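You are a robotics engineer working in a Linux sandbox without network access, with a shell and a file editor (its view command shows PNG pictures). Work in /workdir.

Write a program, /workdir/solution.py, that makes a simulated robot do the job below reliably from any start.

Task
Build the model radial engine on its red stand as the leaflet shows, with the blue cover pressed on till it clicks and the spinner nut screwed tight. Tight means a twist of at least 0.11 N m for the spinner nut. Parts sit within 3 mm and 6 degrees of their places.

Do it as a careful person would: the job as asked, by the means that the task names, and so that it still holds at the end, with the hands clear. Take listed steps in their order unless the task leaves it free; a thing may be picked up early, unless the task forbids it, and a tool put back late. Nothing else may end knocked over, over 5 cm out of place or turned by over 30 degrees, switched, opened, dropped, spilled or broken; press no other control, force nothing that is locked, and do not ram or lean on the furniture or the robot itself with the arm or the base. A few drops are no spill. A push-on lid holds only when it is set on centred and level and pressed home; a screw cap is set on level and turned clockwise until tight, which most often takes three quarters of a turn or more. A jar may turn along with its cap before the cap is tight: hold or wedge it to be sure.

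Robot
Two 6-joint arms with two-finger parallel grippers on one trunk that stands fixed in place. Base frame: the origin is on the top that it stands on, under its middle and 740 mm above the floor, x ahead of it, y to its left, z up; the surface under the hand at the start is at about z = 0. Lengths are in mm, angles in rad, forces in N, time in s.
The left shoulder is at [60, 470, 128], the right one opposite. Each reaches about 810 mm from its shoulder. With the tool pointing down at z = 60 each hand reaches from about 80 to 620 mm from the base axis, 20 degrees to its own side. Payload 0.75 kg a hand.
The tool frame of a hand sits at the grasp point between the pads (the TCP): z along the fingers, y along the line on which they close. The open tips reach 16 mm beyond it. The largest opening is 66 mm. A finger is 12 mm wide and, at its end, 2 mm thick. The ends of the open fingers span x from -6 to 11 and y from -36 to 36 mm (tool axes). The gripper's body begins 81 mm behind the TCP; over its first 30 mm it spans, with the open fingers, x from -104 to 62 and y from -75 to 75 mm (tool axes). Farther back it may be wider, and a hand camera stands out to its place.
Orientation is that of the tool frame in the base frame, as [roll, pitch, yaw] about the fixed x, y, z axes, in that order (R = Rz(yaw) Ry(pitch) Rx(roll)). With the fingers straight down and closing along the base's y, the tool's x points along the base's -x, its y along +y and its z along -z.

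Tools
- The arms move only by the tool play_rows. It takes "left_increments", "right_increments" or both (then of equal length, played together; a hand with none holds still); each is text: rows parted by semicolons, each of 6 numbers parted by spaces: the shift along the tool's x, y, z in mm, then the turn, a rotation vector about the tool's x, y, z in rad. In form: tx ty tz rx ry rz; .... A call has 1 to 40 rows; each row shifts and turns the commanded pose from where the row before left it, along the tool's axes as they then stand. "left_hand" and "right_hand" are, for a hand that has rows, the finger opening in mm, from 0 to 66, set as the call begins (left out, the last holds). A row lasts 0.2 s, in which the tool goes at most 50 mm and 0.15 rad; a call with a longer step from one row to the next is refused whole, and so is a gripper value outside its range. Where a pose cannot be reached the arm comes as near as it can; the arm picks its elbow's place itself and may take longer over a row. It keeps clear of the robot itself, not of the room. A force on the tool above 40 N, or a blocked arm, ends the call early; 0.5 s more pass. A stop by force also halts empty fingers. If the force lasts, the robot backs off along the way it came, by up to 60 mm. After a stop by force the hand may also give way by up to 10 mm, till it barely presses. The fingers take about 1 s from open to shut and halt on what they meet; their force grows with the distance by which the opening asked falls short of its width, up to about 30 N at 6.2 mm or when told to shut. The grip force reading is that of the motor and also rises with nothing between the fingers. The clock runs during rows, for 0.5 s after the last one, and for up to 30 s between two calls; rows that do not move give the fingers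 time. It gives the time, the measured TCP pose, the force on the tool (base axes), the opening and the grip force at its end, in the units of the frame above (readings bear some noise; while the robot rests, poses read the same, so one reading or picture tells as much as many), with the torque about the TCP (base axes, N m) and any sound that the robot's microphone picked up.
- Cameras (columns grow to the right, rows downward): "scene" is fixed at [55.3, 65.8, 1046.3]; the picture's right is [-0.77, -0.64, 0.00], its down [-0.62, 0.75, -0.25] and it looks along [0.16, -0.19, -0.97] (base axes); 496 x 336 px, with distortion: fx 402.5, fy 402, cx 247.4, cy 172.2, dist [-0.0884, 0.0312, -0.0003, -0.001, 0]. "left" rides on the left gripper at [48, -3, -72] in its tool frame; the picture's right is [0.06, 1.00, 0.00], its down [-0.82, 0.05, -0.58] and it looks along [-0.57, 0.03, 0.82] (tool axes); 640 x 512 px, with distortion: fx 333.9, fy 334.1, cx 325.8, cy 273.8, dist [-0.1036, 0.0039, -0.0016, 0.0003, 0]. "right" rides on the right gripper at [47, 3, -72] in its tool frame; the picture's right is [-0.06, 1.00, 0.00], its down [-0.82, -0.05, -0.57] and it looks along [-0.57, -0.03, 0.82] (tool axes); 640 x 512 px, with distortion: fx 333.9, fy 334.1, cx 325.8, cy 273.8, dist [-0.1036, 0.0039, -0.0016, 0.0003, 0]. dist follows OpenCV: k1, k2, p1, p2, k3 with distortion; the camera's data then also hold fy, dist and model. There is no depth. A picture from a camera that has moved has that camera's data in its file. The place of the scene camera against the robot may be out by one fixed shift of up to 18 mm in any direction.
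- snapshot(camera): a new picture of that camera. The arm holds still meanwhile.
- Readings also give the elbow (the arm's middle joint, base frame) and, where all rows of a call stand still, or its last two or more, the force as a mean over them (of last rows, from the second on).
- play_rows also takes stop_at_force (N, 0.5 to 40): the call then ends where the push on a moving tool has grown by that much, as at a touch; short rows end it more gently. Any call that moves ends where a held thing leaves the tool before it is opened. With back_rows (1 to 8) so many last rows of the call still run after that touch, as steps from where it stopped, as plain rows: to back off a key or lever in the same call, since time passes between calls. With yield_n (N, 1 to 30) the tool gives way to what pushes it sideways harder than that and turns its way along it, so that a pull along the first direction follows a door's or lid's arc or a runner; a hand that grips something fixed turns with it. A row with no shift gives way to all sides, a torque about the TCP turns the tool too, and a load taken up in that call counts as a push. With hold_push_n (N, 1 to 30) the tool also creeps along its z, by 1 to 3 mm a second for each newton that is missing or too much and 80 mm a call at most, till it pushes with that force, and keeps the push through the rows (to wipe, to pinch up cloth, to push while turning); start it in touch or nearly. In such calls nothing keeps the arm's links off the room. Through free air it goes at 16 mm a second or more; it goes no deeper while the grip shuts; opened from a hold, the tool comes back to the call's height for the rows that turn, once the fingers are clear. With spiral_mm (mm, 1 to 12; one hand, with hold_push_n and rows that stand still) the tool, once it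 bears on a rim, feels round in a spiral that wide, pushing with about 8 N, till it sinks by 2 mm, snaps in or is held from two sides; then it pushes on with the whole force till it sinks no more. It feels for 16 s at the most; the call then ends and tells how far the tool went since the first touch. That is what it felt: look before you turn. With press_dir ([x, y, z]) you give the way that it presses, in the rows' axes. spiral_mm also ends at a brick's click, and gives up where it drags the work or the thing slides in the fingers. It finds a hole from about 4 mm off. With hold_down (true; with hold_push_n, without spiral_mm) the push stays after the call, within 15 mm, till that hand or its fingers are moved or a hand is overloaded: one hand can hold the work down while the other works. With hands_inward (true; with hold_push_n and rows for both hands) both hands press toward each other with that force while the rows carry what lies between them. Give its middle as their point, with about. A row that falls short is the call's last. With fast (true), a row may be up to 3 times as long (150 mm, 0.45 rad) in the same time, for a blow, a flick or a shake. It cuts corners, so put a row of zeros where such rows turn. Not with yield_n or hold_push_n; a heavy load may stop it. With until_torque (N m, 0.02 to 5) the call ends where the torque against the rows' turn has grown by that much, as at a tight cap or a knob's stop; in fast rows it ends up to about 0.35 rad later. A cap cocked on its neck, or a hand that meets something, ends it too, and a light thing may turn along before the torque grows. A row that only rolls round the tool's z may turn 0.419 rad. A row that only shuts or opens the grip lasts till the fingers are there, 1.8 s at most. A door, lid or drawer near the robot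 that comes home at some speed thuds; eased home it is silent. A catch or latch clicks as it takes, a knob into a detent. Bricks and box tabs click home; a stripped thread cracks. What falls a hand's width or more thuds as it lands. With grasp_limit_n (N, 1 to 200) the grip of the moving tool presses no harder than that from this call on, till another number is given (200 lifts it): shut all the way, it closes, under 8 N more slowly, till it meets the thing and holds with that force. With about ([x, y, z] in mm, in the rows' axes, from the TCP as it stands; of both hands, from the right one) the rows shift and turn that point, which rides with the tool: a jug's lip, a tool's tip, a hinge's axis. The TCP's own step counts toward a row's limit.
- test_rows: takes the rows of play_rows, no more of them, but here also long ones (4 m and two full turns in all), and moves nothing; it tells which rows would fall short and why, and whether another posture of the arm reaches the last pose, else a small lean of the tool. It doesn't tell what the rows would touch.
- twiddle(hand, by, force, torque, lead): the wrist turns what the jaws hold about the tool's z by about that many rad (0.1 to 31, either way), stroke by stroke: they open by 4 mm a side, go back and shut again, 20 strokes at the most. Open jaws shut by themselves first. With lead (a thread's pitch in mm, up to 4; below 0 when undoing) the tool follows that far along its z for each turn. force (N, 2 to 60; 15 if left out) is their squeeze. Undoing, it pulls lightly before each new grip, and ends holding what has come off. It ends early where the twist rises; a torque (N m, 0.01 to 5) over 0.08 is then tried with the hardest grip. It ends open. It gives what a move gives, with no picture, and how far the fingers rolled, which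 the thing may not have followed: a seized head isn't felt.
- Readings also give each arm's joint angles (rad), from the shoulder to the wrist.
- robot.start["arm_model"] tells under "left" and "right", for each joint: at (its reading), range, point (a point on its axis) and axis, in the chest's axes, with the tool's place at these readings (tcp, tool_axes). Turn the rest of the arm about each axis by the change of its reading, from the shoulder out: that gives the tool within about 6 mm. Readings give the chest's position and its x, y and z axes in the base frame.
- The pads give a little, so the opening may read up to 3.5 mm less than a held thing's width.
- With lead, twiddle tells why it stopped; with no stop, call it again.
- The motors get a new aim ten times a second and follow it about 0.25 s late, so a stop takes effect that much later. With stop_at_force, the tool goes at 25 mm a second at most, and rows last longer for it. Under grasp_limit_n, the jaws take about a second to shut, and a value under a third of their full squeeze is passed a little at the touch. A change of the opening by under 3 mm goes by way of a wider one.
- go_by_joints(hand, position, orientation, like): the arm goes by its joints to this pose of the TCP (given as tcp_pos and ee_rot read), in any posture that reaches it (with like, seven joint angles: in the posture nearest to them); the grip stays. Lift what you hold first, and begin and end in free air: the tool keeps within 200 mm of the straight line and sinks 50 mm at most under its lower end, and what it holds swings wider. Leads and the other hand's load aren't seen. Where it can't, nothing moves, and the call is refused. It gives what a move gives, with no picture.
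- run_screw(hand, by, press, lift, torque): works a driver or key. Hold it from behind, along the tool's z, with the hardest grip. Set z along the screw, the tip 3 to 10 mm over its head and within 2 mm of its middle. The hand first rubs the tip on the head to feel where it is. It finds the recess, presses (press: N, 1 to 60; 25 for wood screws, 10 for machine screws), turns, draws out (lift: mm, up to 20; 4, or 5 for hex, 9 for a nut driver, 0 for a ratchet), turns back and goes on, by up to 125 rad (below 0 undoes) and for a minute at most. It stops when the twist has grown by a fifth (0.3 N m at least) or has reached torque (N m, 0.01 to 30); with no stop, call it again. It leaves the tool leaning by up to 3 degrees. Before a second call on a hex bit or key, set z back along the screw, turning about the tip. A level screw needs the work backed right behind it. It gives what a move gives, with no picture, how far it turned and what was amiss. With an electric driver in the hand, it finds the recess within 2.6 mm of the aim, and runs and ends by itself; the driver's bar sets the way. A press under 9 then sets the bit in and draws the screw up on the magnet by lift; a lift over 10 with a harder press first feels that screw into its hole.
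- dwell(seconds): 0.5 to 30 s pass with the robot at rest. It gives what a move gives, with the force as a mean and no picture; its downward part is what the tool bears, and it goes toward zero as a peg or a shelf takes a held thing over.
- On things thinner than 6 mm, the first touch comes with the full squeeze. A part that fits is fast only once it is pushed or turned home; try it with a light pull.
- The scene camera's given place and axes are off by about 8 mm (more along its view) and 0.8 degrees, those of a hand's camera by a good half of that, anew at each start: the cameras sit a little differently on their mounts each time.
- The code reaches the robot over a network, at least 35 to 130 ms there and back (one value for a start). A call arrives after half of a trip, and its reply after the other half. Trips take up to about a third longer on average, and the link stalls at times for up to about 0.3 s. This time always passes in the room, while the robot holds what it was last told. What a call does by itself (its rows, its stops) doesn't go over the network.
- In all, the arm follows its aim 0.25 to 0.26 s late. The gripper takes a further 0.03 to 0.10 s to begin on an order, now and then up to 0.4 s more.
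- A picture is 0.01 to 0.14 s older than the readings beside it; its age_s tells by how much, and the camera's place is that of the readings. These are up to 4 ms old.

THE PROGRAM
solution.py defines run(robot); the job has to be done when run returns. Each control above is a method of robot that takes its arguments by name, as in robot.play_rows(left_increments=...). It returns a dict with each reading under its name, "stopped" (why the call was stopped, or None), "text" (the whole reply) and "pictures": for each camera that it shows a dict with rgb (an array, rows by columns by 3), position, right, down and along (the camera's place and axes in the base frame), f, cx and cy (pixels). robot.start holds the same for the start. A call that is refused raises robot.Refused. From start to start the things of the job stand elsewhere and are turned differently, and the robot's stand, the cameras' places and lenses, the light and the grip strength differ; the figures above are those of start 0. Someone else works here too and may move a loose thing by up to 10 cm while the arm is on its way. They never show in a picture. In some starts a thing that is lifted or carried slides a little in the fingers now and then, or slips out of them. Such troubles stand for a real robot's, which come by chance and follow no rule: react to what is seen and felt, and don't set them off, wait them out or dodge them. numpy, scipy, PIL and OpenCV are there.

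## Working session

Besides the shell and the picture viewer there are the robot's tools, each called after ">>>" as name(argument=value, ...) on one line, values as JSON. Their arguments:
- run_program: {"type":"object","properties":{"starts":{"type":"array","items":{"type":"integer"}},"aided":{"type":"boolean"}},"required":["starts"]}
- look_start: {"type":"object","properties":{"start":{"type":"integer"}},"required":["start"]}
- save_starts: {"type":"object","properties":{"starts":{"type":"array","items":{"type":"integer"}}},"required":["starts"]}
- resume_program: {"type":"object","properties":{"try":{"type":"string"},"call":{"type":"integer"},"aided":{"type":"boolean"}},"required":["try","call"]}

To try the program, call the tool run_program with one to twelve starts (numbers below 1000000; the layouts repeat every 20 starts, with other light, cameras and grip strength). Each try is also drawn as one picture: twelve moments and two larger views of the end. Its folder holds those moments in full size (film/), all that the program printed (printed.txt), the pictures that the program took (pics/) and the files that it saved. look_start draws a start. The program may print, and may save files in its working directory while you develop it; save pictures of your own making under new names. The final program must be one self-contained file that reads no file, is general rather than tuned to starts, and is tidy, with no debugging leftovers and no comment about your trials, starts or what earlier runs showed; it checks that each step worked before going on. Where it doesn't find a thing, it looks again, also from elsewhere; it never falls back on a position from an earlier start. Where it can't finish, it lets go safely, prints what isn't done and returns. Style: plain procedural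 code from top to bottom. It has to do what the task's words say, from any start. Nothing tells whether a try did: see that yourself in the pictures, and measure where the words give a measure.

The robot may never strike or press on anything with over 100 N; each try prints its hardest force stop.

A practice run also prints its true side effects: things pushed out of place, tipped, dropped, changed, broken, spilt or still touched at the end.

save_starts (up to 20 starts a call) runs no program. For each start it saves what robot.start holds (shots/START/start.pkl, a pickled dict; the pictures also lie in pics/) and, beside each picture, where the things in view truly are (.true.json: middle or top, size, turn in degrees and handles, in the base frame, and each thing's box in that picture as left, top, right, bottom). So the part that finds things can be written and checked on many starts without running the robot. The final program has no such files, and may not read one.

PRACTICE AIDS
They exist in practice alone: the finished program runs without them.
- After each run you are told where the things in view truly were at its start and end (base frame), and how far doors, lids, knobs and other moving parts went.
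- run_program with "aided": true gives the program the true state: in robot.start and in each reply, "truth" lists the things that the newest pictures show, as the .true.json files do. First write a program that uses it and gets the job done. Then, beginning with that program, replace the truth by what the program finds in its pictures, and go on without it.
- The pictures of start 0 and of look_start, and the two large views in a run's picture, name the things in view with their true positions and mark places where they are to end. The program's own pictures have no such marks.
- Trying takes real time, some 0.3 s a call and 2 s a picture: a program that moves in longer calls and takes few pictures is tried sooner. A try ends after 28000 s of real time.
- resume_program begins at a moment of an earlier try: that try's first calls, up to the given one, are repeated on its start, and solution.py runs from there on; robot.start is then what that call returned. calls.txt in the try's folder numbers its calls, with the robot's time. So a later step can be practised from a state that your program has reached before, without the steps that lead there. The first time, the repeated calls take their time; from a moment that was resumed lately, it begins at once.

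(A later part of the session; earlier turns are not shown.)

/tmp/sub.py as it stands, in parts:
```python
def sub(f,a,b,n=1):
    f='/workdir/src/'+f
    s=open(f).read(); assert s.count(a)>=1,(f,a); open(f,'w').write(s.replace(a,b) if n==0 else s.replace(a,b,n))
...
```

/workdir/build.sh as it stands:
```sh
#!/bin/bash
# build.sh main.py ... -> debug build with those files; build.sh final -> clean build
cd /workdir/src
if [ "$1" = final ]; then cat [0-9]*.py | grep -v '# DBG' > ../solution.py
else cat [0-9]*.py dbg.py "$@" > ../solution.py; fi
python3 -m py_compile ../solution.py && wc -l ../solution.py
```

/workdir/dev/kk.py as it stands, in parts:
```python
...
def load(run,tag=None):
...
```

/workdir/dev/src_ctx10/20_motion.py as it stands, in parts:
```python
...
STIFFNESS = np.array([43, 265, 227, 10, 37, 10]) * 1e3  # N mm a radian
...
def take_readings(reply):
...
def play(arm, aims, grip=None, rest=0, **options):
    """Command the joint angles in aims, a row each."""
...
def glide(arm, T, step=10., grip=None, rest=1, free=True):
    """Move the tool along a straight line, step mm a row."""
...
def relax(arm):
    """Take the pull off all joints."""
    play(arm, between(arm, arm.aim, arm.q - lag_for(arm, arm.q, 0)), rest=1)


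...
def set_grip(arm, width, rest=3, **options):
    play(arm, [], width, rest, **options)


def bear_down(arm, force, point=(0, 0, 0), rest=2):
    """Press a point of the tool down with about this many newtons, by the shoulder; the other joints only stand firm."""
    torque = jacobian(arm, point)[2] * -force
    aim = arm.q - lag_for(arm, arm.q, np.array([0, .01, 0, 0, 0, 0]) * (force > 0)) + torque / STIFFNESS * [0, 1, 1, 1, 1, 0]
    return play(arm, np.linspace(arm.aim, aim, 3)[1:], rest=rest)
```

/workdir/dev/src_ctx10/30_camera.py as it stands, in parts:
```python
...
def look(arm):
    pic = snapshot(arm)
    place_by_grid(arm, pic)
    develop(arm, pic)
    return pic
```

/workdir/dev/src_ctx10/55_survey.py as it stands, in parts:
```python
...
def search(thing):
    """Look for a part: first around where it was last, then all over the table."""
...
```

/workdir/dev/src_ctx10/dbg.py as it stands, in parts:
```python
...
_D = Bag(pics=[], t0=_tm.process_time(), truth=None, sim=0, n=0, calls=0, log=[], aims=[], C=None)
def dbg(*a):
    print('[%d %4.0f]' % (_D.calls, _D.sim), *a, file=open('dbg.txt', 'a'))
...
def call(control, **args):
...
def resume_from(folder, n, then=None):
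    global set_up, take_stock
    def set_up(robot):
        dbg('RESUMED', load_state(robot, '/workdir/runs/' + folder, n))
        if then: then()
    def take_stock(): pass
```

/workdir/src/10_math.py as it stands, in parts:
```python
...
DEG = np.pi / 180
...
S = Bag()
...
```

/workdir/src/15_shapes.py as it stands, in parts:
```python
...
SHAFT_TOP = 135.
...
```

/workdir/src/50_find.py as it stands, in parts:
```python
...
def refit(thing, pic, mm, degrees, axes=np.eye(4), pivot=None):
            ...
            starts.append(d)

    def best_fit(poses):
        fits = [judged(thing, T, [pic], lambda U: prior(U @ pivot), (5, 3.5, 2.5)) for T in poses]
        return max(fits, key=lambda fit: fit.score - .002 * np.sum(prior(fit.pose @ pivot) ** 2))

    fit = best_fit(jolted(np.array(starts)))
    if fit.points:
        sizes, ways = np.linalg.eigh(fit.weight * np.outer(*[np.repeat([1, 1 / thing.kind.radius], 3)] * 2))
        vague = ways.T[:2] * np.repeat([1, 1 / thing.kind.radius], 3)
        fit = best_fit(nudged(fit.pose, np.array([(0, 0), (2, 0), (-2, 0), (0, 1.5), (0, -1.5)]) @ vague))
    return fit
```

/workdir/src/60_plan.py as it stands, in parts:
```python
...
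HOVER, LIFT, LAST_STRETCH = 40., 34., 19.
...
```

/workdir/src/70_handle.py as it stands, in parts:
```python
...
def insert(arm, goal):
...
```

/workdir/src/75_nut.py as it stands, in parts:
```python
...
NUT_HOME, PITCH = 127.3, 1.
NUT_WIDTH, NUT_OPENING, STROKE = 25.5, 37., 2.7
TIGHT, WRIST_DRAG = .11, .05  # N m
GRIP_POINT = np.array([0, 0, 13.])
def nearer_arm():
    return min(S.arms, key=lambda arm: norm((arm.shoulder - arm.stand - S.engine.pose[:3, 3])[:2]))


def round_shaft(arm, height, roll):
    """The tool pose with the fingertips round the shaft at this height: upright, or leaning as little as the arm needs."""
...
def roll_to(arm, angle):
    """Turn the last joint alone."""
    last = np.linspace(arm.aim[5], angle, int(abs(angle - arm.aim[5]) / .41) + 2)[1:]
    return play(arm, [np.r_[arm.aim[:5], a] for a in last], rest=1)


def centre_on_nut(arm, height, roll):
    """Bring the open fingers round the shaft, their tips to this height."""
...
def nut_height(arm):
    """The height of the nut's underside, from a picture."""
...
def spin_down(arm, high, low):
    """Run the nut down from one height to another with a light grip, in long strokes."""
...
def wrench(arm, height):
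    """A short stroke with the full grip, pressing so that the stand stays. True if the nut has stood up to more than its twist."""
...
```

```bash
cd /workdir/src; cat 75_nut.py 80_start.py 90_run.py dbg.py
```

```text
# ---------------------------------------------------------------- tightening

NUT_HOME, PITCH = 127.3, 1.
NUT_WIDTH, NUT_OPENING, STROKE = 25.5, 37., 2.7
TIGHT, WRIST_DRAG = .11, .05  # N m
GRIP_POINT = np.array([0, 0, 13.])


def nearer_arm():
    return min(S.arms, key=lambda arm: norm((arm.shoulder - arm.stand - S.engine.pose[:3, 3])[:2]))


def round_shaft(arm, height, roll):
    """The tool pose with the fingertips round the shaft at this height: upright, or leaning as little as the arm needs."""
    x, y = S.engine.pose[:2, 3]
    axis = np.cross(UP, unit((arm.shoulder - arm.stand - [x, y, 0]) * [1, 1, 0]))
    for lean in np.arange(0, 20, .25) * DEG:
        q = joints_for(arm, shift(x, y, height) @ turn(*axis * lean) @ upright() @ shift(z=-FINGERTIP[2]))
        if q[2] > .79:
            break
    return tool_at(arm, np.r_[q[:5], roll])


def press_cover():
    """Press the seated cover home with a fingertip on either side of its flange."""
    arm, flange = nearer_arm(), S.kinds.ignition.seat[2, 3]
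    take_turn(arm)
    roll = joints_for(arm, S.engine.pose @ shift(z=flange) @ upright(np.pi / 2 * -arm.side) @ TIP)[5]
    travel(arm, joints_for(arm, round_shaft(arm, SHAFT_TOP + HOVER, roll)), 53)
    check_engine(look(arm))
    glide(arm, round_shaft(arm, flange + 16, roll), 6)
    settle(arm, round_shaft(arm, flange + 16, roll), 1.5, 4, 2 * DEG)
    plunge(arm, round_shaft(arm, flange, roll), FINGERTIP)
    snap_on(arm, FINGERTIP)
    glide(arm, round_shaft(arm, SHAFT_TOP + HOVER, roll), 6)
    if not S.cover_fast:
        raise Trouble('the blue cover does not click')


def roll_to(arm, angle):
    """Turn the last joint alone."""
    last = np.linspace(arm.aim[5], angle, int(abs(angle - arm.aim[5]) / .41) + 2)[1:]
    return play(arm, [np.r_[arm.aim[:5], a] for a in last], rest=1)


def centre_on_nut(arm, height, roll):
    """Bring the open fingers round the shaft, their tips to this height."""
    settle(arm, round_shaft(arm, height, arm.q[5]), 3, 8, 3 * DEG, GRIP_POINT)
    roll_to(arm, roll)
    T = round_shaft(arm, height, roll)
    for _ in range(5):
        settle(arm, T, 2.5, 1.5, 1 * DEG, GRIP_POINT)
        line_up(arm, GRIP_POINT, apply(T, GRIP_POINT), .45)
        dbg('   centred', difference(tool_at(arm), T) / [1, 1, 1, DEG, DEG, DEG])  # DBG
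        if norm(apply(tool_at(arm), GRIP_POINT) - apply(T, GRIP_POINT)) < 2.8:
            return
    raise Trouble('the fingers do not get round the nut')


def nut_height(arm):
    """The height of the nut's underside, from a picture."""
    nut = S.parts['nut'][0]
    for _ in range(2):
        pic = look(arm)
        check_engine(pic)
        fit = refit(nut, pic, (.4, .4, 3), (1, 1, 1))
        dbg('   nut', told(inv(S.engine.pose) @ fit.pose), '%.2f %.2f' % (fit.match, fit.colour), truth_near(nut.kind, fit.pose))  # DBG
        if fit.good:
            height = (inv(S.engine.pose) @ fit.pose)[2, 3]
            nut.pose = S.engine.pose @ shift(z=height)
            return height
        roll_to(arm, -np.sign(arm.q[5]) * 1.2)
    nut.done = False
    lose(nut)
    raise Trouble('the nut is not on the shaft')


def spin_down(arm, high, low):
    """Run the nut down from one height to another with a light grip, in long strokes."""
    count = int((high - low) / PITCH * np.pi / STROKE) + 1
    roll = (high - low) / PITCH * np.pi / count
    for level in np.linspace(high, low, count + 1)[1:]:
        centre_on_nut(arm, level - .5, -roll)
        set_grip(arm, 0, 3, grasp_limit_n=6)
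        if abs(arm.width - NUT_WIDTH) < 2:
            roll_to(arm, roll)
        dbg('   stroke', level, apply(tool_at(arm), GRIP_POINT), arm.width, arm.squeeze, arm.twist)  # DBG
        set_grip(arm, NUT_OPENING, 2)


def wrench(arm, height):
    """A short stroke with the full grip, pressing so that the stand stays. True if the nut has stood up to more than its twist."""
    centre_on_nut(arm, height + 1.5, -.8)
    set_grip(arm, 0, 4, grasp_limit_n=200)
    bear_down(arm, 4, GRIP_POINT)
    twists = [0.]
    while arm.aim[5] < .8 + .4 * (twists[-1] > .7 * TIGHT) and min(twists[-8:]) < .7 * TIGHT and abs(arm.width - NUT_WIDTH) < 2:
        if not roll_to(arm, arm.aim[5] + (.04 if twists[-1] > .7 * TIGHT else .12)):
            break
        twists.append((arm.twist + STIFFNESS[5] * (arm.aim[5] - arm.q[5]) / 1000) / 2 - WRIST_DRAG)
        dbg('   twist %.2f' % twists[-1], arm.twist, apply(tool_at(arm), GRIP_POINT), arm.width, arm.squeeze, 'lag', (arm.q - arm.aim) * 1e3)  # DBG
    relax(arm)
    set_grip(arm, NUT_OPENING, 2)
    return np.median(twists[-5:]) > 1.15 * TIGHT


def tighten():
    """Long light strokes till the nut is nearly home, for they would drag the stand there; then short firm ones."""
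    nut, arm = S.parts['nut'][0], nearer_arm()
    if not nut.done:
        mount('nut', 0)
    take_turn(arm)
    height = (inv(S.engine.pose) @ nut.pose)[2, 3]
    travel(arm, joints_for(arm, round_shaft(arm, SHAFT_TOP + HOVER, 0)), NUT_OPENING)
    nut_height(arm)
    glide(arm, round_shaft(arm, height + 22, 0), 6)
    centre_on_nut(arm, height + 22, 0)
    glide(arm, round_shaft(arm, height, 0), 4)
    if nut_height(arm) > nut.kind.seat[2, 3] - 1.3:
        spin_down(arm, nut.kind.seat[2, 3], NUT_HOME + .5)
    save_state('wrench')  # DBG
    for _ in range(16):
        height = nut_height(arm) - .7
        if height > NUT_HOME + 2.5:
            spin_down(arm, height, NUT_HOME + 1.3)
        elif wrench(arm, max(height, NUT_HOME)):
            return glide(arm, round_shaft(arm, SHAFT_TOP + HOVER, arm.q[5]), 6)
    raise Trouble('the nut does not get tight')


def propeller_off(arm):
    """By what angle the propeller stands off its line in the leaflet, from a picture."""
    propeller, pic = S.parts['propeller'][0], look(arm)
    check_engine(pic)
    fit = refit(propeller, pic, (.6, .6, 1), (1, 1, 10))
    dbg('   propeller', told(inv(S.engine.pose) @ fit.pose), '%.2f %.2f' % (fit.match, fit.colour), truth_near(propeller.kind, fit.pose))  # DBG
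    if not fit.good:
        raise Trouble('the propeller does not show on the shaft')
    propeller.pose = fit.pose
    return wrap(heading(fit.pose) - heading(S.engine.pose) - np.pi / 2, np.pi)


def straighten():
    """Push the propeller's nearer blade round to its line with the side of an open finger."""
    arm, propeller = nearer_arm(), S.parts['propeller'][0]

    def astride(angle, aside, height):
        return S.engine.pose @ turn(z=angle + arm.side * np.pi / 2) @ shift(90, aside, height) @ upright(np.pi) @ TIP

    for _ in range(4):
        travel(arm, joints_for(arm, astride(0, 0, 170)), OPEN)
        off = propeller_off(arm)
        if abs(off) < 2.5 * DEG:
            return
        glide(arm, astride(off, 0, 135), 7)
        glide(arm, astride(off, 0, 106), 5)
        glide(arm, astride(off, -21 * np.sign(off) * .8, 106), 4)
        glide(arm, astride(0, -21.5 * np.sign(off), 106), 2.5, rest=2)
        glide(arm, astride(0, 0, 106), 5)
        glide(arm, astride(0, 0, 170), 7)
    raise Trouble('the propeller does not stand as in the leaflet')


# ---------------------------------------------------------------- the job

def lens_of(picture):
    K = np.array([[picture['f'], 0, picture['cx']], [0, picture.get('fy', picture['f']), picture['cy']], [0, 0, 1]], float)
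    return Bag(K=K, dist=np.array(picture.get('dist', np.zeros(5)), float), size=np.shape(picture['rgb'])[:2])


def make_world():
    S.kinds = make_kinds()
    teach_handling(S.kinds)
    S.finger, S.body = make_hand()
    S.engine = Bag(kind=S.kinds.crankcase, pose=np.eye(4), held=False)
    S.parts = {name: [Bag(kind=kind, pose=None, last=None, held=False, done=False, parked=0, failed=[])
                      for _ in range(7 if name == 'cylinder' else 1)]
               for name, kind in vars(S.kinds).items() if hasattr(kind, 'seat')}
    S.things = [S.engine] + sum(S.parts.values(), [])


def set_up(robot):
    S.robot, S.arms, S.cover_fast = robot, [], False
    make_world()
    for name, side in (('left', 1), ('right', -1)):
        picture = robot.start['pictures'][name]
        arm = Bag(name=name, side=side, shoulder=SHOULDER * [1, side, 1], drift=np.zeros(6), band=np.zeros((2, 6)),
                  sightings=[], tips=None, aim_known=False, grip=OPEN, load=None, lens=lens_of(picture),
                  given_mount=inv(read_pose(robot.start, name)) @ camera_pose(picture))
        set_model(arm, MODEL_GUESS)
        arm.home = inverse(arm, shift(250, 410 * side, 260) @ upright(-.3 * side))
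        S.arms.append(arm)
    take_readings(robot.start)
    for arm in S.arms:
        arm.aim = arm.q
        steer(arm, arm.home)


STEPS = ([('exhaust', 0)] + [('cylinder', slot) for slot in (0, 1, 6, 2, 5, 3, 4)]
         + [(name, 0) for name in ('cover', 'ignition', 'housing', 'propeller', 'spacer', 'nut')])


def build():
    for name, slot in STEPS[sum(getattr(thing, 'done', 0) for thing in S.things):]:
        save_state('%s %d' % (name, slot))  # DBG
        mount(name, slot)
        if S.parts['cover'][0].done and not S.cover_fast:
            persist(press_cover)
    save_state('tighten')  # DBG
    persist(tighten)
    save_state('straighten')  # DBG
    persist(straighten)


def withdraw():
    for arm in S.arms:
        travel(arm, arm.home, OPEN)


def run(robot):
    set_up(robot)
    try:
        persist(take_stock)
        build()
        print('The engine is built.')
    except Exception as trouble:
        dbg('GIVEN UP', trouble)  # DBG
        missing = [thing.kind.name for thing in S.things[1:] if not thing.done]
        print('Not done: %s. Parts not on the engine: %s.' % (trouble, ', '.join(missing) or 'none'))
    try:
        persist(withdraw)
    except Exception as trouble:
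        print('Not done: the hands are not drawn back;', trouble)


import pickle as _pk, time as _tm, os as _os
np.set_printoptions(precision=2, suppress=True, linewidth=200)
_D = Bag(pics=[], t0=_tm.process_time(), truth=None, sim=0, n=0, calls=0, log=[], aims=[], C=None)
def dbg(*a):
    print('[%d %4.0f]' % (_D.calls, _D.sim), *a, file=open('dbg.txt', 'a'))
def told(T, ref=None):
    d = difference(T, np.eye(4) if ref is None else ref)
    if ref is None and tilt(T) < 1: d[3:] = np.r_[rotvec(T @ turn(z=-heading(T)))[:2], heading(T)]
    return '(%.1f %.1f %.1f | %.1f %.1f %.1f)' % (*d[:3], *d[3:] / DEG)
def keep(arm, pic):
    _D.n += 1
    flush_pics(1)
    png = cv2.imencode('.jpg', pic.rgb[:, :, ::-1], [cv2.IMWRITE_JPEG_QUALITY, 97, cv2.IMWRITE_JPEG_SAMPLING_FACTOR, cv2.IMWRITE_JPEG_SAMPLING_FACTOR_444])[1]
    _D.pics.append((dict(n=_D.n, call=_D.calls, arm=arm.name, truth=_D.truth, stand=arm.stand.copy(), given=arm.given_mount, model=arm.model.copy(), tag=getattr(S, 'tag', ''),
                         png=png, before=world_state(), green=getattr(arm, 'green', None)), pic))
def world_state():
    return [{k: v for k, v in vars(t).items() if k != 'kind'} for t in S.things]
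def flush_pics(more=0):
    if not more: _pk.dump((_D.log, _D.aims + [[a.aim for a in S.arms]]), open('log.pkl', 'wb'))
    _os.makedirs('k', exist_ok=True)
    while _D.pics:
        d, pic = _D.pics.pop(0)
        d.update({k: v for k, v in vars(pic).items() if not (isinstance(v, np.ndarray) and v.size > 5000)})
        d['after'] = world_state()
        _pk.dump(d, open('k/%04d.pkl' % d['call'], 'wb'))
def save_state(tag):
    _os.makedirs('st', exist_ok=True)
    if not _os.path.exists('st/views.pkl'):
        _pk.dump([Bag(**{**vars(v), 'names': cv2.imencode('.png', v.names)[1]}) for v in S.views], open('st/views.pkl', 'wb'))
    _pk.dump(([{k: v for k, v in vars(a).items() if k != 'load'} for a in S.arms], world_state(), S.cover_fast, _D.C, tag), open('st/%04d.pkl' % _D.calls, 'wb'))
    dbg('STATE', tag, 'cpu %.0f' % (_tm.process_time() - _D.t0))
def load_state(robot, folder, n):
    S.robot, S.settles = robot, []
    make_world()
    arms, things, S.cover_fast, _D.C, tag = _pk.load(open('%s/st/%04d.pkl' % (folder, n), 'rb'))
    S.arms = [Bag(load=None, **a) for a in arms]
    for t, d in zip(S.things, things):
        vars(t).update(d)
        if t.pose is not None: t.pose = pose(Rotation.from_matrix(t.pose[:3, :3]).as_matrix(), t.pose[:3, 3])
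    S.views = _pk.load(open(folder + '/st/views.pkl', 'rb'))
    for v in S.views: v.names = cv2.imdecode(v.names, 0)
    _D.calls = n
    return tag
_call = call
def call(control, **args):
    flush_pics(1)
    _D.aims.append([getattr(a, 'aim', np.zeros(6)).copy() for a in S.arms])
    r = _call(control, **args)
    _D.calls += 1; _D.sim = r.get('time_s', _D.sim); _D.truth = r.get('truth', _D.truth)
    for t in _D.truth or []:
        if t['name'] == 'engine project board' and _D.C is None: _D.C = np.r_[t['centre'][:2], 0] + [38, 0, 0]
    for arm in S.arms:
        if arm.name + '_force' in r: _D.log.append((_D.calls, _D.sim, arm.name, control, getattr(S, 'tag', ''), arm.q.copy(), np.array(r[arm.name + '_force'] + r[arm.name + '_ft_torque']), arm.width, arm.squeeze))
    _D.last = r
    odd = {k: v for k, v in r.items() if not k.startswith(('left_', 'right_', 'chest', 'left joints', 'right joints')) and k not in ('stopped', 'text', 'time_s', 'truth', 'pictures', 'taken')}
    if odd or r['stopped']: dbg('   reply', control, r['stopped'], odd)
    return r
def truth_near(kind, T):
    if not _D.truth or _D.C is None: return ''
    c = apply(T, kind.middle)
    same = [(np.array(t['centre']) - _D.C, t['yaw'], t['tilt']) for t in _D.truth if t['name'] == kind.name]
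    if not same: return 'T:unseen'
    p, yaw, tl = min(same, key=lambda s: norm(s[0] - c))
    eng = [t for t in _D.truth if t['name'] == 'crankcase']
    return 'T:%+.0f %+.0f %+.0f z%d y%d t%d' % (*(p - c), p[2], yaw, tl) + (' E%d %d %d' % (*(np.array(eng[0]['centre']) - _D.C)[:2], eng[0]['yaw'] + 90) if eng else '')
_run = run
def run(robot):
    try: _run(robot)
    finally:
        dbg('END', 'cpu %.0f' % (_tm.process_time() - _D.t0)); flush_pics()
def resume_from(folder, n, then=None):
    global set_up, take_stock
    def set_up(robot):
        dbg('RESUMED', load_state(robot, '/workdir/runs/' + folder, n))
        if then: then()
    def take_stock(): pass
```

```bash
cd /workdir; cat > /tmp/tw.py <<'E'
import sys,glob,re
for pre in sys.argv[1:]:
  for d in sorted(glob.glob('/workdir/runs/%s_*'%pre)):
    L=open(d+'/dbg.txt').read().splitlines()
    i=[k for k,l in enumerate(L) if 'STATE wrench' in l]
    if not i: continue
    out=[];sq=0
    for l in L[i[0]:]:
        m=re.search(r'twist (-?[\d.]+) (-?[\d.]+) \[.*?\] ([\d.]+) ([\d.]+)',l)
        if m: out.append('%d'%round(float(m[1])*100)); sq=m[4]
        elif '   nut (' in l: out.append('|')
    s=' '.join(out).split('|')
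    s=[x for x in s if x.strip()]
    print(d.split('start')[1],'sq',sq,'n',len(s),'first:',s[0][:30],' last:',s[-1])
E
python3 /tmp/tw.py 030 032; cat runs/032_start163/printed.txt | head -30
```

```text
140 sq 33.0 n 3 first:  -1 1 0 3 1 -1 -1 1 0 2 -1 -1   last:  -1 1 1 1 -2 3 4 6 10 12 16 13 15 15 19 28
141 sq 32.6 n 4 first:  1 -3 2 4 2 3 0 5 2 0 -1 1 2 5  last:  0 0 1 0 1 3 8 10 14 12 17 19 12 15
142 sq 32.9 n 2 first:  3 3 -2 -1 -1 2 1 2 -2 0 1 1 1  last:  2 0 2 1 0 -1 2 -1 1 2 6 11 12 11 15 15 17 18 18
143 sq 29.9 n 3 first:  -1 -1 1 2 3 2 1 4 3 3 4 3 -2   last:  12 9 12 15 14 16 14 16
144 sq 21.8 n 3 first:  -1 -1 0 1 0 1 2 -2 3 1 -2 1 -  last:  10 5 16 16 16 15 15 19 9 10
145 sq 30.9 n 7 first:  1 1 0 -1 2 -1 1 -1 0 -2 1 2 3  last:  6 10 10 9 13 14 15 16 16
146 sq 32.6 n 2 first:  2 3 -2 1 0 2 -1 -1 1 -1 -3 0   last:  2 -2 -1 -1 2 2 -1 0 -3 1 1 8 7 7 11 12 15 19 17 16 16 19
147 sq 33.6 n 3 first:  2 1 2 2 -1 -1 0 -1 0 1 -1 -2   last:  0 1 1 1 3 5 8 13 13 18 17 18 16 25
148 sq 32.5 n 3 first:  2 1 0 1 2 2 0 0 0 1 -1 1 0 -1  last:  10 14 13 12 17 19 19 17
149 sq 23.0 n 3 first:  0 2 0 2 2 4 0 -2 -2 -3 -1 -2   last:  13 11 8 5 5 13 15 14 16 11 13 4 7 15 17 12 5 6 14 17 26 20 16 7 18 17 0
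150 sq 32.8 n 3 first:  2 1 0 -1 2 0 0 -1 -2 2 -1 0 1  last:  11 14 17 18 15 13 13 13
151 sq 32.8 n 3 first:  2 0 2 1 -1 2 1 3 -1 1 3 -1 -1  last:  -1 1 -1 0 2 2 7 12 15 15 14 16 14 23 28
160 sq 25.0 n 4 first:  -1 0 0 0 0 3 0 -3 -1 1 3 -2 -  last:  5 9 12 12 13 15 18 18 21
162 sq 32.4 n 3 first:  3 5 3 -3 0 -1 2 -1 4 -1 -2 0   last:  10 5 17 18 18 15 29 31 29 26
163 sq 28.1 n 3 first:  3 -3 4 4 -1 2 4 -1 3 6 8 4 2   last:  0 4 11 11 13 13 15 15 13 12
164 sq 32.9 n 3 first:  1 0 2 2 0 -1 2 1 2 1 3 -1 0 1  last:  2 0 0 1 2 3 4 9 7 11 11 12 18 17 21 21 13
172 sq 33.5 n 2 first:  -3 -5 -3 4 -1 0 2 3 4 1 0 1 1  last:  -1 -2 0 0 -3 2 -1 3 0 0 1 6 13 11 15 16 15 16 16 15
173 sq 33.1 n 2 first:  -2 -2 2 0 1 1 1 1 1 0 1 1 -1   last:  1 1 0 2 1 0 2 0 2 2 0 7 11 14 15 18 15 18 18 16
174 sq 33.1 n 3 first:  2 0 0 -1 2 2 0 -1 2 -1 3 2 0   last:  2 2 1 1 3 10 12 14 15 16 16 16 21
175 sq 33.5 n 3 first:  1 -1 3 1 1 2 4 2 3 1 1 2 -2 2  last:  4 -3 4 0 0 1 1 2 1 3 0 -1 4 10 12 12 15 13 17 16 26
176 sq 33.2 n 3 first:  1 -2 2 1 2 2 3 1 2 0 3 3 4 0   last:  12 12 13 17 15 16 19 22
177 sq 32.4 n 3 first:  1 3 0 0 -1 0 0 -1 1 0 3 0 1 -  last:  6 0 2 3 -1 4 6 11 11 13 15 14 17 16 19
178 sq 32.2 n 3 first:  5 3 4 1 -2 0 1 3 0 1 -2 2 -1   last:  4 0 1 3 2 1 8 3 12 13 17 16 20 18 17 23
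179 sq 28.6 n 2 first:  1 0 2 -1 2 1 -1 1 1 -1 2 0 -3  last:  1 1 2 3 3 0 2 1 2 1 0 4 11 9 12 14 14 15 18 15
The engine is built.
```

```bash
cd /workdir; cat dev/xr.py; ls runs/032_start163 runs/032_start163/st; grep -n -A60 'STATE wrench' runs/032_start163/dbg.txt | grep -v 'twist\|lined' | cut -c1-190 | head -40; ./py - <<'E' 2>/dev/null
E
cat py; python3 - <<'E'
import pickle,glob,sys,types
sys.path.insert(0,'/workdir')
f=sorted(glob.glob('/workdir/runs/032_start163/k/*.pkl'))[-1]
d=pickle.load(open(f,'rb'))
for t in d['truth']:
    if t['name'] in('spinner nut','crankcase','wooden propeller','hub spacer') : print(t)
print([t['name'] for t in d['truth']])
E
```

```text
def _then():
    nut = S.parts['nut'][0]; nut.pose = shift(0, -150, 20); lose(nut); _D.calls = 555
    take_readings(S.robot.start)
    for a in S.arms: a.aim, a.aim_known, a.grip = a.q, False, OPEN
resume_from('025_start110', max(int(f[:4]) for f in _os.listdir('/workdir/runs/025_start110/st') if f[0] == '0'), _then)
runs/032_start163:
calls.txt
dbg.txt
film
film.png
k
log.pkl
pics
printed.txt
solution.py
st

runs/032_start163/st:
0045.pkl
0076.pkl
0105.pkl
0138.pkl
0170.pkl
0196.pkl
0227.pkl
0258.pkl
0308.pkl
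0348.pkl
0376.pkl
0409.pkl
0440.pkl
0467.pkl
0498.pkl
0580.pkl
0656.pkl
views.pkl
356:[580  932] STATE wrench cpu 110
357-[582  934]    engine (0.8 0.4 0.6 | 0.2 -0.1 -0.1) 0.55 661 grid [ 1.1   0.85  0.08 -0.05  0.06  0.01]
358-[582  934]    nut (0.3 0.0 128.8 | -0.8 0.0 -0.1) 0.59 0.88 T:-1 -0 -1 z140 y-126 t0 E0 0 0
360-[589  942]    centred [-0.19 -0.26  2.33  0.39 -0.41 -0.12]
376-[610  963]    engine (0.2 -0.4 -0.1 | -0.0 -0.1 -0.1) 0.50 594 grid [ 0.02  0.84 -0.02 -0.09 -0.11 -0.04]
377-[610  963]    nut (0.1 -0.0 128.4 | -0.3 -0.1 0.1) 0.55 0.92 T:+0 +0 -0 z140 y144 t0 E0 0 0
379-[618  970]    centred [-0.54  0.39  1.98  0.24 -0.62 -0.18]
394-[638  990]    engine (-0.1 -0.2 0.3 | -0.0 0.0 -0.0) 0.51 570 grid [ 0.02  0.91 -0.27 -0.03 -0.1  -0.06]
395-[638  990]    nut (0.0 -0.0 127.8 | -0.1 -0.2 0.0) 0.52 0.93 T:+0 +0 -1 z139 y47 t0 E0 0 0
397-[641  994]    centred [-0.64 -0.06  1.99  0.18 -0.35 -0.15]
408-[656 1011] STATE straighten cpu 111
409-[659 1014]    engine (0.5 0.1 0.1 | 0.0 -0.0 -0.3) 0.49 782 grid [ 0.33  0.49  0.34 -0.14  0.07  0.03]
410-[659 1014]    propeller (0.2 -0.4 108.7 | -0.6 0.9 90.3) 0.66 0.76 T:+0 +0 -2 z113 y90 t1 E0 0 0
411-[661 1019] END cpu 112
#!/bin/bash
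cd /workdir/dev; PYTHONPATH=/workdir/dev:$PYTHONPATH OMP_NUM_THREADS=1 OPENBLAS_NUM_THREADS=1 exec python3 "$@"
{'name': 'wooden propeller', 'centre': [374.0, 0.0, 113.0], 'size': [268.0, 26.0, 12.0], 'yaw': 90.0, 'tilt': 1, 'foot_top_z': [107.0, 119.0]}
{'name': 'hub spacer', 'centre': [373.0, 0.0, 123.0], 'size': [23.0, 23.0, 8.0], 'yaw': 21.0, 'tilt': 1, 'foot_top_z': [119.0, 127.0]}
{'name': 'spinner nut', 'centre': [373.0, 0.0, 139.0], 'size': [26.0, 26.0, 24.0], 'yaw': 13.0, 'tilt': 0, 'foot_top_z': [127.0, 151.0]}
{'name': 'crankcase', 'centre': [373.0, 0.0, 73.0], 'size': [140.0, 140.0, 123.0], 'yaw': -90.0, 'tilt': 0, 'foot_top_z': [11.0, 134.0]}
['exhaust ring', 'finned cylinder', 'finned cylinder', 'finned cylinder', 'finned cylinder', 'finned cylinder', 'finned cylinder', 'finned cylinder', 'ignition ring', 'gear housing', 'wooden propeller', 'hub spacer', 'blue cover', 'spinner nut', 'crankcase', 'engine project board']
```

```bash
cd /workdir; cat > dev/xn.py <<'E'
resume_from('032_start163', 580)
def _yaws(arm):
    call('snapshot', camera=arm.name)
    return [(t['yaw']) for n in ('spinner nut', 'crankcase', 'hub spacer', 'wooden propeller') for t in _D.truth if t['name'] == n]
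def build():
    take_readings(S.robot.start)
    arm = nearer_arm()
    loaded = 0
    for stroke in range(5):
        height = nut_height(arm) - .7
        centre_on_nut(arm, max(height, NUT_HOME) + 1.5, -.8)
        set_grip(arm, 0, 4, grasp_limit_n=200)
        bear_down(arm, 4, GRIP_POINT)
        tw, hi = 0, 0
        while arm.aim[5] < .8 and hi < 26:
            roll_to(arm, arm.aim[5] + (.03 if hi else .12))
            tw = (arm.twist + STIFFNESS[5] * (arm.aim[5] - arm.q[5]) / 1000) / 2 - WRIST_DRAG
            hi += bool(hi) or tw > .07
            dbg('X q %.1f lag %.1f ft %.2f tw %.2f w %.1f sq %.1f' % (arm.q[5] / DEG, 1e3 * (arm.aim[5] - arm.q[5]), arm.twist, tw, arm.width, arm.squeeze), _yaws(arm) if hi else '')
            if hi in (6, 14):
                for k in range(12):
                    play(arm, [np.r_[arm.aim[:5], arm.aim[5] - .0025]], rest=2)
                    dbg('   U q %.1f mrad lag %.1f ft %.2f' % (arm.q[5] * 1e3, 1e3 * (arm.aim[5] - arm.q[5]), arm.twist))
                roll_to(arm, arm.aim[5] + .03)
        relax(arm)
        set_grip(arm, NUT_OPENING, 2)
        dbg('X released', _yaws(arm))
        if hi >= 26: break
    glide(arm, round_shaft(arm, SHAFT_TOP + HOVER, arm.q[5]), 6)
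    look(arm)
E
./build.sh ../dev/xn.py; sed -n 578,583p runs/032_start163/calls.txt | cut -c1-160
```

```text
2288 ../solution.py
578 928.0 s play_rows
579 931.3 s play_rows
580 932.5 s play_rows
581 933.6 s dwell
582 933.6 s snapshot
583 936.7 s play_rows
```

>>> resume_program(try="032_start163", call=580, aided=true)

```text
start 163: the program ran to its end; ended at 1062 s after 146 calls; force stops 0; side effects: none; picture: runs/033_start163/film.png
truly, at the start (base frame, mm): exhaust ring middle [401.0, -196.0, 23.0], turned -90.0 degrees; finned cylinder middle [435.0, 140.0, 25.0], turned -15.0 degrees; finned cylinder middle [458.0, 333.0, 14.0], turned -87.0 degrees; finned cylinder middle [378.0, 246.0, 26.0], turned -134.0 degrees; finned cylinder middle [509.0, 267.0, 14.0], turned 12.0 degrees; finned cylinder middle [177.0, -31.0, 14.0], turned -100.0 degrees; finned cylinder middle [308.0, 168.0, 27.0], turned -35.0 degrees; finned cylinder middle [259.0, 310.0, 14.0], turned -123.0 degrees; ignition ring middle [289.0, -232.0, 23.0], turned -90.0 degrees; gear housing middle [161.0, -203.0, 9.0], turned 51.0 degrees; wooden propeller middle [188.0, 165.0, 13.0], turned -91.0 degrees; hub spacer middle [223.0, -128.0, 22.0], turned -90.0 degrees; blue cover middle [293.0, -136.0, 28.0], turned -90.0 degrees; spinner nut middle [223.0, -184.0, 30.0], turned -90.0 degrees; crankcase middle [373.0, 0.0, 73.0], turned -90.0 degrees; engine project board middle [335.0, 0.0, 13.0], turned -90.0 degrees
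truly, at the end (base frame, mm): exhaust ring middle [373.0, 0.0, 38.0], turned 28.0 degrees; finned cylinder middle [406.0, -42.0, 59.0], turned -52.0 degrees; finned cylinder middle [407.0, 41.0, 59.0], turned 51.0 degrees; finned cylinder middle [325.0, 23.0, 59.0], turned 154.0 degrees; finned cylinder middle [361.0, -52.0, 59.0], turned -103.0 degrees; finned cylinder middle [325.0, -23.0, 59.0], turned -155.0 degrees; finned cylinder middle [427.0, -1.0, 59.0], turned 0.0 degrees; finned cylinder middle [362.0, 52.0, 59.0], turned 103.0 degrees; ignition ring middle [374.0, 0.0, 78.0], turned -84.0 degrees; gear housing middle [374.0, 0.0, 96.0], turned 160.0 degrees; wooden propeller middle [374.0, 0.0, 113.0], turned 90.0 degrees; hub spacer middle [374.0, 0.0, 123.0], turned 21.0 degrees; blue cover middle [373.0, 0.0, 77.0], turned -93.0 degrees; spinner nut middle [373.0, 0.0, 139.0], turned 13.0 degrees; red tape gun middle [369.0, -556.0, 29.0], turned 10.0 degrees; address label middle [360.0, -740.0, 75.0], turned -90.0 degrees
The engine is built.
```

```bash
cd /workdir; grep 'X \|  U ' runs/033_start163/dbg.txt | sed 's/^\[[0-9 ]*\] *//' | awk '/^U/{printf "%s/%s/%s ", $3,$6,$8; next}{print}' | cut -c1-330
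```

```text
X q -39.2 lag 8.1 ft 0.04 tw 0.01 w 25.1 sq 27.5 
X q -32.3 lag 7.4 ft 0.05 tw 0.01 w 25.1 sq 28.4 
X q -25.3 lag 5.9 ft 0.03 tw -0.01 w 25.1 sq 27.9 
X q -18.7 lag 10.5 ft 0.08 tw 0.04 w 24.9 sq 28.1 
X q -11.5 lag 5.4 ft 0.11 tw 0.03 w 24.8 sq 28.4 
X q -4.7 lag 5.5 ft 0.03 tw -0.01 w 24.8 sq 28.2 
X q 2.3 lag 4.4 ft 0.11 tw 0.03 w 24.6 sq 28.2 
X q 9.0 lag 7.0 ft 0.04 tw 0.01 w 24.6 sq 27.5 
X q 15.8 lag 8.5 ft 0.11 tw 0.05 w 24.8 sq 27.7 
X q 22.6 lag 9.1 ft 0.14 tw 0.07 w 24.9 sq 27.7 
X q 29.6 lag 8.6 ft 0.11 tw 0.05 w 25.1 sq 28.3 
X q 36.4 lag 8.2 ft 0.05 tw 0.02 w 25.2 sq 28.3 
X q 43.2 lag 10.4 ft 0.04 tw 0.02 w 25.2 sq 27.8 
X q 50.2 lag 8.6 ft 0.10 tw 0.04 w 25.3 sq 27.9 
X released [141.0, -90.0, 21.0, 90.0]
X q -38.7 lag 1.5 ft 0.01 tw -0.04 w 25.2 sq 28.2 
X q -32.1 lag 6.8 ft 0.08 tw 0.02 w 25.2 sq 27.6 
X q -25.4 lag 9.5 ft 0.04 tw 0.02 w 25.1 sq 28.5 
X q -18.4 lag 7.3 ft 0.04 tw 0.01 w 24.8 sq 27.9 
X q -11.5 lag 7.0 ft 0.07 tw 0.02 w 24.8 sq 27.7 
X q -4.6 lag 7.5 ft 0.07 tw 0.02 w 24.6 sq 28.1 
X q 2.3 lag 6.4 ft 0.09 tw 0.03 w 24.8 sq 28.2 
X q 9.1 lag 7.9 ft 0.06 tw 0.02 w 24.8 sq 27.6 
X q 16.1 lag 5.6 ft 0.08 tw 0.02 w 24.9 sq 28.4 
X q 22.6 lag 12.5 ft 0.06 tw 0.04 w 24.9 sq 27.7 
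X q 29.6 lag 9.4 ft 0.12 tw 0.06 w 25.1 sq 28.1 
X q 36.5 lag 10.5 ft 0.09 tw 0.05 w 25.1 sq 28.1 
X q 43.4 lag 9.1 ft 0.14 tw 0.07 w 25.1 sq 28.3 
X q 50.4 lag 6.3 ft 0.12 tw 0.04 w 25.1 sq 28.1 
X released [46.0, -90.0, 21.0, 90.0]
X q -38.9 lag 0.8 ft 0.03 tw -0.03 w 25.1 sq 28.3 
X q -32.6 lag 10.2 ft 0.15 tw 0.08 w 24.9 sq 28.4 [32.0, -90.0, 21.0, 90.0]
X q -31.1 lag 14.0 ft 0.12 tw 0.08 w 24.9 sq 28.4 [31.0, -90.0, 21.0, 90.0]
X q -29.1 lag 10.0 ft 0.12 tw 0.06 w 24.9 sq 28.0 [29.0, -90.0, 21.0, 90.0]
X q -27.8 lag 16.7 ft 0.22 tw 0.14 w 24.9 sq 28.1 [28.0, -90.0, 21.0, 90.0]
X q -25.8 lag 12.7 ft 0.22 tw 0.12 w 24.9 sq 28.1 [26.0, -90.0, 21.0, 90.0]
X q -24.3 lag 16.6 ft 0.23 tw 0.15 w 24.9 sq 27.8 [24.0, -90.0, 21.0, 90.0]
-422.7/12.1/0.24 -422.7/9.6/0.23 -422.7/7.1/0.23 -420.3/2.2/0.13 -422.6/2.0/0.05 -422.6/-0.5/0.06 -422.6/-3.0/0.07 -422.6/-5.5/0.05 -424.4/-6.2/-0.12 -424.4/-8.7/-0.10 -424.4/-11.2/-0.11 -425.5/-12.6/-0.13 X q -22.5 lag 14.3 ft 0.16 tw 0.10 w 24.8 sq 27.8 [23.0, -90.0, 21.0, 90.0]
X q -20.8 lag 15.8 ft 0.23 tw 0.14 w 24.8 sq 28.2 [21.0, -90.0, 21.0, 90.0]
X q -19.2 lag 16.2 ft 0.25 tw 0.16 w 24.8 sq 28.2 [20.0, -90.0, 21.0, 90.0]
X q -17.3 lag 14.2 ft 0.25 tw 0.15 w 24.9 sq 28.2 [20.0, -90.0, 21.0, 90.0]
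X q -15.4 lag 11.3 ft 0.22 tw 0.12 w 24.9 sq 28.1 [19.0, -90.0, 21.0, 90.0]
X q -14.2 lag 19.9 ft 0.27 tw 0.18 w 24.8 sq 28.1 [19.0, -90.0, 21.0, 90.0]
X q -12.1 lag 13.4 ft 0.17 tw 0.10 w 24.8 sq 28.1 [19.0, -90.0, 21.0, 90.0]
X q -10.1 lag 8.8 ft 0.21 tw 0.10 w 24.8 sq 28.3 [19.0, -90.0, 21.0, 90.0]
-175.2/4.6/0.13 -175.2/2.1/0.05 -175.2/-0.4/0.07 -175.1/-3.0/-0.01 -175.1/-5.5/-0.01 -175.1/-8.0/-0.10 -175.5/-10.1/-0.08 -175.6/-12.5/-0.11 -175.6/-15.0/-0.13 -175.6/-17.5/-0.20 -177.6/-18.0/-0.19 -179.2/-18.9/-0.32 X q -8.9 lag 17.2 ft 0.16 tw 0.12 w 24.8 sq 27.8 [19.0, -90.0, 21.0, 90.0]
X q -7.1 lag 15.5 ft 0.15 tw 0.10 w 24.8 sq 27.8 [19.0, -90.0, 21.0, 90.0]
X q -5.4 lag 15.7 ft 0.22 tw 0.14 w 24.8 sq 28.7 [18.0, -90.0, 21.0, 90.0]
X q -3.9 lag 19.3 ft 0.23 tw 0.16 w 24.8 sq 28.3 [17.0, -90.0, 21.0, 90.0]
X q -2.3 lag 21.6 ft 0.21 tw 0.16 w 24.8 sq 28.0 [16.0, -90.0, 21.0, 90.0]
X q -0.2 lag 15.8 ft 0.23 tw 0.14 w 24.8 sq 27.5 [14.0, -90.0, 21.0, 90.0]
X q 1.2 lag 20.7 ft 0.21 tw 0.16 w 24.8 sq 27.7 [13.0, -90.0, 21.0, 90.0]
X q 2.7 lag 24.5 ft 0.29 tw 0.22 w 24.8 sq 28.2 [12.0, -90.0, 21.0, 90.0]
X q 4.5 lag 24.1 ft 0.33 tw 0.24 w 24.9 sq 27.7 [12.0, -90.0, 21.0, 90.0]
X q 6.1 lag 26.2 ft 0.35 tw 0.26 w 24.9 sq 28.1 [12.0, -90.0, 21.0, 90.0]
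X q 8.0 lag 22.4 ft 0.43 tw 0.28 w 25.1 sq 28.0 [12.0, -90.0, 21.0, 90.0]
X q 9.7 lag 22.5 ft 0.29 tw 0.21 w 25.1 sq 27.7 [12.0, -90.0, 21.0, 90.0]
X released [13.0, -90.0, 21.0, 90.0]
```

```bash
cd /workdir; cat > /tmp/tw2.py <<'E'
import sys,glob,re,pickle
for pre in sys.argv[1:]:
  for d in sorted(glob.glob('/workdir/runs/%s_*'%pre)):
    L=open(d+'/dbg.txt').read().splitlines()
    i=[k for k,l in enumerate(L) if 'STATE wrench' in l]
    if not i: continue
    out=[]
    for f in sorted(glob.glob(d+'/k/*.pkl'))[-6:]:
        k=pickle.load(open(f,'rb'))
        if k['call']<int(L[i[0]][1:].split()[0]): continue
        T={t['name']:t for t in k['truth'] or []}
        out.append('%s/%s/%s'%tuple(int(T[n]['yaw']) if n in T else '-' for n in ('spinner nut','crankcase','wooden propeller')))
    print(d.split('start')[1],' '.join(out), 'spacer' if 'hub spacer' in T else 'NO SPACER', [T[n]['centre'][2] for n in ('hub spacer','spinner nut') if n in T])
E
python3 /tmp/tw2.py 030 032
```

```text
140 -67/-90/89 -163/-90/89 101/-90/89 25/-90/89 spacer [123.0, 139.0]
141 148/-91/-91 52/-91/-91 -45/-91/-91 -142/-91/-91 155/-91/-91 spacer [123.0, 139.0]
142 84/-90/-90 -12/-90/-90 -105/-90/-90 spacer [123.0, 139.0]
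143 -139/-91/90 129/-91/90 32/-91/90 13/-91/90 spacer [123.0, 139.0]
144 115/-88/92 20/-88/92 -72/-88/92 -80/-88/92 spacer [123.0, 139.0]
145 -32/-90/90 -129/-90/90 132/-90/90 35/-90/90 -61/-90/90 -85/-90/90 spacer [123.0, 139.0]
146 126/-91/-91 28/-91/-91 -72/-91/-91 spacer [123.0, 139.0]
147 125/-90/-90 29/-90/-90 -67/-90/-90 -129/-90/-90 spacer [123.0, 139.0]
148 -32/-90/89 -128/-90/89 136/-90/89 114/-90/89 spacer [123.0, 139.0]
149 148/-90/90 58/-90/90 -40/-90/90 -62/-91/89 spacer [123.0, 139.0]
150 129/-91/-91 34/-91/-91 -57/-91/-91 -71/-91/-91 spacer [123.0, 139.0]
151 87/-90/-90 -9/-90/-90 -105/-90/-90 -173/-90/-90 spacer [123.0, 139.0]
160 132/-90/90 36/-90/90 -59/-90/90 -156/-90/90 176/-91/90 spacer [123.0, 139.0]
162 83/-90/-90 -14/-90/-90 -109/-90/-90 -133/-90/-90 spacer [123.0, 139.0]
163 -126/-90/90 144/-90/90 47/-90/90 13/-90/90 spacer [123.0, 139.0]
164 -2/-91/-90 -97/-91/-90 167/-91/-90 92/-91/-90 spacer [123.0, 139.0]
172 -127/-90/90 138/-90/90 40/-90/90 spacer [123.0, 139.0]
173 31/-90/90 -65/-90/90 -168/-90/90 spacer [123.0, 139.0]
174 102/-90/-90 7/-90/-90 -90/-90/-90 -146/-90/-90 spacer [123.0, 139.0]
175 147/-90/-90 51/-90/-90 -45/-90/-90 -155/-90/-90 spacer [123.0, 139.0]
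176 95/-90/90 0/-90/90 -94/-90/90 -113/-90/90 spacer [123.0, 139.0]
177 -42/-90/90 -137/-90/90 127/-90/90 57/-90/90 spacer [123.0, 139.0]
178 -24/-90/90 -120/-90/90 144/-90/90 73/-90/90 spacer [123.0, 139.0]
179 85/-90/-90 -11/-90/-90 -113/-90/-90 spacer [123.0, 139.0]
```

```bash
cd /workdir; cp -r src dev/src_ctx11; cat > /tmp/e.py <<'E'
exec(open('/tmp/sub.py').read())
sub('75_nut.py', '''True if the nut has stood up to more than its twist."""''', '''Gives the twist that the nut has stood up to."""''')
sub('75_nut.py', '''    twists = [0.]
    while arm.aim[5] < .8 + .4 * (twists[-1] > .7 * TIGHT) and min(twists[-8:]) < .7 * TIGHT and abs(arm.width - NUT_WIDTH) < 2:
        if not roll_to(arm, arm.aim[5] + (.04 if twists[-1] > .7 * TIGHT else .12)):
            break
''', '''    twists = [0., 0.]
    while min(twists[-8:]) < SNUG and min(twists[-2:]) < SOLID and abs(arm.width - NUT_WIDTH) < 2:
        end, step = (1.2, .04) if twists[-1] > SNUG else (.8, .12)
        if arm.aim[5] > end or not roll_to(arm, arm.aim[5] + step):
            break
''')
sub('75_nut.py', '''    return np.median(twists[-5:]) > 1.15 * TIGHT''', '''    return sorted(twists[-8:])[-2]''')
sub('75_nut.py', '''TIGHT, WRIST_DRAG = .11, .05  # N m''', '''TIGHT, WRIST_DRAG = .11, .05  # N m
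SNUG, FIRM, SOLID = .7 * TIGHT, 1.25 * TIGHT, 2 * TIGHT''')
sub('75_nut.py', '''    """Long light strokes till the nut is nearly home, for they would drag the stand there; then short firm ones."""''',
'''    """Long light strokes till the nut is nearly home, for they would drag the stand there; then short hard ones,
    till it is solid or has been firm in two of them."""''')
sub('75_nut.py', '''    for _ in range(16):
        height = nut_height(arm) - .7
        if height > NUT_HOME + 2.5:
            spin_down(arm, height, NUT_HOME + 1.3)
        elif wrench(arm, max(height, NUT_HOME)):
            return glide(arm, round_shaft(arm, SHAFT_TOP + HOVER, arm.q[5]), 6)
''', '''    twists = [0., 0.]
    for _ in range(18):
        height = nut_height(arm) - .7
        if height > NUT_HOME + 2.5:
            spin_down(arm, height, NUT_HOME + 1.3)
        else:
            twists.append(wrench(arm, max(height, NUT_HOME)))
        if twists[-1] > SOLID or sorted(twists)[-2] > FIRM:
            print('The nut has stood up to a twist of %.2f N m.' % max(twists))
            return glide(arm, round_shaft(arm, SHAFT_TOP + HOVER, arm.q[5]), 6)
''')
E
cat /tmp/sub.py; cd src; python3 /tmp/e.py; cd ..; ./build.sh final; grep -n 'dbg\|told\|keep(\|save_state\|DBG\|truth\|open(\|squeeze' solution.py; python3 -m pyflakes solution.py 2>&1 | head; python3 - <<'E'
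import ast,builtins,re
src=open('/workdir/solution.py').read()
t=ast.parse(src)
defs=set(); 
for n in ast.walk(t):
    if isinstance(n,(ast.FunctionDef,ast.ClassDef)): defs.add(n.name)
    if isinstance(n,ast.Name) and isinstance(n.ctx,ast.Store): defs.add(n.id)
    if isinstance(n,ast.arg): defs.add(n.arg)
    if isinstance(n,ast.alias): defs.add((n.asname or n.name).split('.')[0])
    if isinstance(n,ast.ExceptHandler) and n.name: defs.add(n.name)
used={n.id for n in ast.walk(t) if isinstance(n,ast.Name) and isinstance(n.ctx,ast.Load)}
print('undefined',used-defs-set(dir(builtins)))
print('unused',defs-used)
# per-function unused locals
for f in ast.walk(t):
    if isinstance(f,ast.FunctionDef):
        st={n.id for n in ast.walk(f) if isinstance(n,ast.Name) and isinstance(n.ctx,ast.Store)}|{a.arg for a in f.args.args}
        ld={n.id for n in ast.walk(f) if isinstance(n,ast.Name) and isinstance(n.ctx,ast.Load)}
        if st-ld-{'_'}: print(f.name,st-ld-{'_'})
for h in ast.walk(t):
    if isinstance(h,ast.ExceptHandler) and h.name and not any(isinstance(n,ast.Name) and n.id==h.name for n in ast.walk(h)): print('unused exc',h.lineno)
print(max(map(len,src.splitlines())))
E
```

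```text
def sub(f,a,b,n=1):
    f='/workdir/src/'+f
    s=open(f).read(); assert s.count(a)>=1,(f,a); open(f,'w').write(s.replace(a,b) if n==0 else s.replace(a,b,n))
def cut(f,a,b,new):
    """replace from the start of a up to (not including) b"""
    f='/workdir/src/'+f
    s=open(f).read(); i=s.index(a); j=s.index(b,i+1) if b else len(s); open(f,'w').write(s[:i]+new+s[j:])
2152 ../solution.py
877:def in_the_open(kind, X, eye):
895:    i = i[in_the_open(kind, X[i], eye)]
python3.13: No module named pyflakes
undefined set()
unused {'run', '_', 'sizes'}
refit {'sizes'}
straighten {'propeller'}
148
```

```bash
cd /workdir; cat > /tmp/e.py <<'E'
exec(open('/tmp/sub.py').read())
sub('50_find.py', '''        sizes, ways = np.linalg.eigh(fit.weight * np.outer(*[np.repeat([1, 1 / thing.kind.radius], 3)] * 2))
        vague = ways.T[:2] * np.repeat([1, 1 / thing.kind.radius], 3)
''', '''        per_mm = np.repeat([1, 1 / thing.kind.radius], 3)
        vague = np.linalg.eigh(fit.weight * np.outer(per_mm, per_mm))[1].T[:2] * per_mm
''')
sub('75_nut.py', '''    arm, propeller = nearer_arm(), S.parts['propeller'][0]

''', '''    arm = nearer_arm()

''')
E
python3 /tmp/e.py; ./build.sh final; cp solution.py dev/final_v1.py; sed -n '/^def wrench/,/^def propeller_off/p' solution.py
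```

```text
2152 ../solution.py
def wrench(arm, height):
    """A short stroke with the full grip, pressing so that the stand stays. Gives the twist that the nut has stood up to."""
    centre_on_nut(arm, height + 1.5, -.8)
    set_grip(arm, 0, 4, grasp_limit_n=200)
    bear_down(arm, 4, GRIP_POINT)
    twists = [0., 0.]
    while min(twists[-8:]) < SNUG and min(twists[-2:]) < SOLID and abs(arm.width - NUT_WIDTH) < 2:
        end, step = (1.2, .04) if twists[-1] > SNUG else (.8, .12)
        if arm.aim[5] > end or not roll_to(arm, arm.aim[5] + step):
            break
        twists.append((arm.twist + STIFFNESS[5] * (arm.aim[5] - arm.q[5]) / 1000) / 2 - WRIST_DRAG)
    relax(arm)
    set_grip(arm, NUT_OPENING, 2)
    return sorted(twists[-8:])[-2]


def tighten():
    """Long light strokes till the nut is nearly home, for they would drag the stand there; then short hard ones,
    till it is solid or has been firm in two of them."""
    nut, arm = S.parts['nut'][0], nearer_arm()
    if not nut.done:
        mount('nut', 0)
    take_turn(arm)
    height = (inv(S.engine.pose) @ nut.pose)[2, 3]
    travel(arm, joints_for(arm, round_shaft(arm, SHAFT_TOP + HOVER, 0)), NUT_OPENING)
    nut_height(arm)
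    glide(arm, round_shaft(arm, height + 22, 0), 6)
    centre_on_nut(arm, height + 22, 0)
    glide(arm, round_shaft(arm, height, 0), 4)
    if nut_height(arm) > nut.kind.seat[2, 3] - 1.3:
        spin_down(arm, nut.kind.seat[2, 3], NUT_HOME + .5)
    twists = [0., 0.]
    for _ in range(18):
        height = nut_height(arm) - .7
        if height > NUT_HOME + 2.5:
            spin_down(arm, height, NUT_HOME + 1.3)
        else:
            twists.append(wrench(arm, max(height, NUT_HOME)))
        if twists[-1] > SOLID or sorted(twists)[-2] > FIRM:
            print('The nut has stood up to a twist of %.2f N m.' % max(twists))
            return glide(arm, round_shaft(arm, SHAFT_TOP + HOVER, arm.q[5]), 6)
    raise Trouble('the nut does not get tight')


def propeller_off(arm):
```

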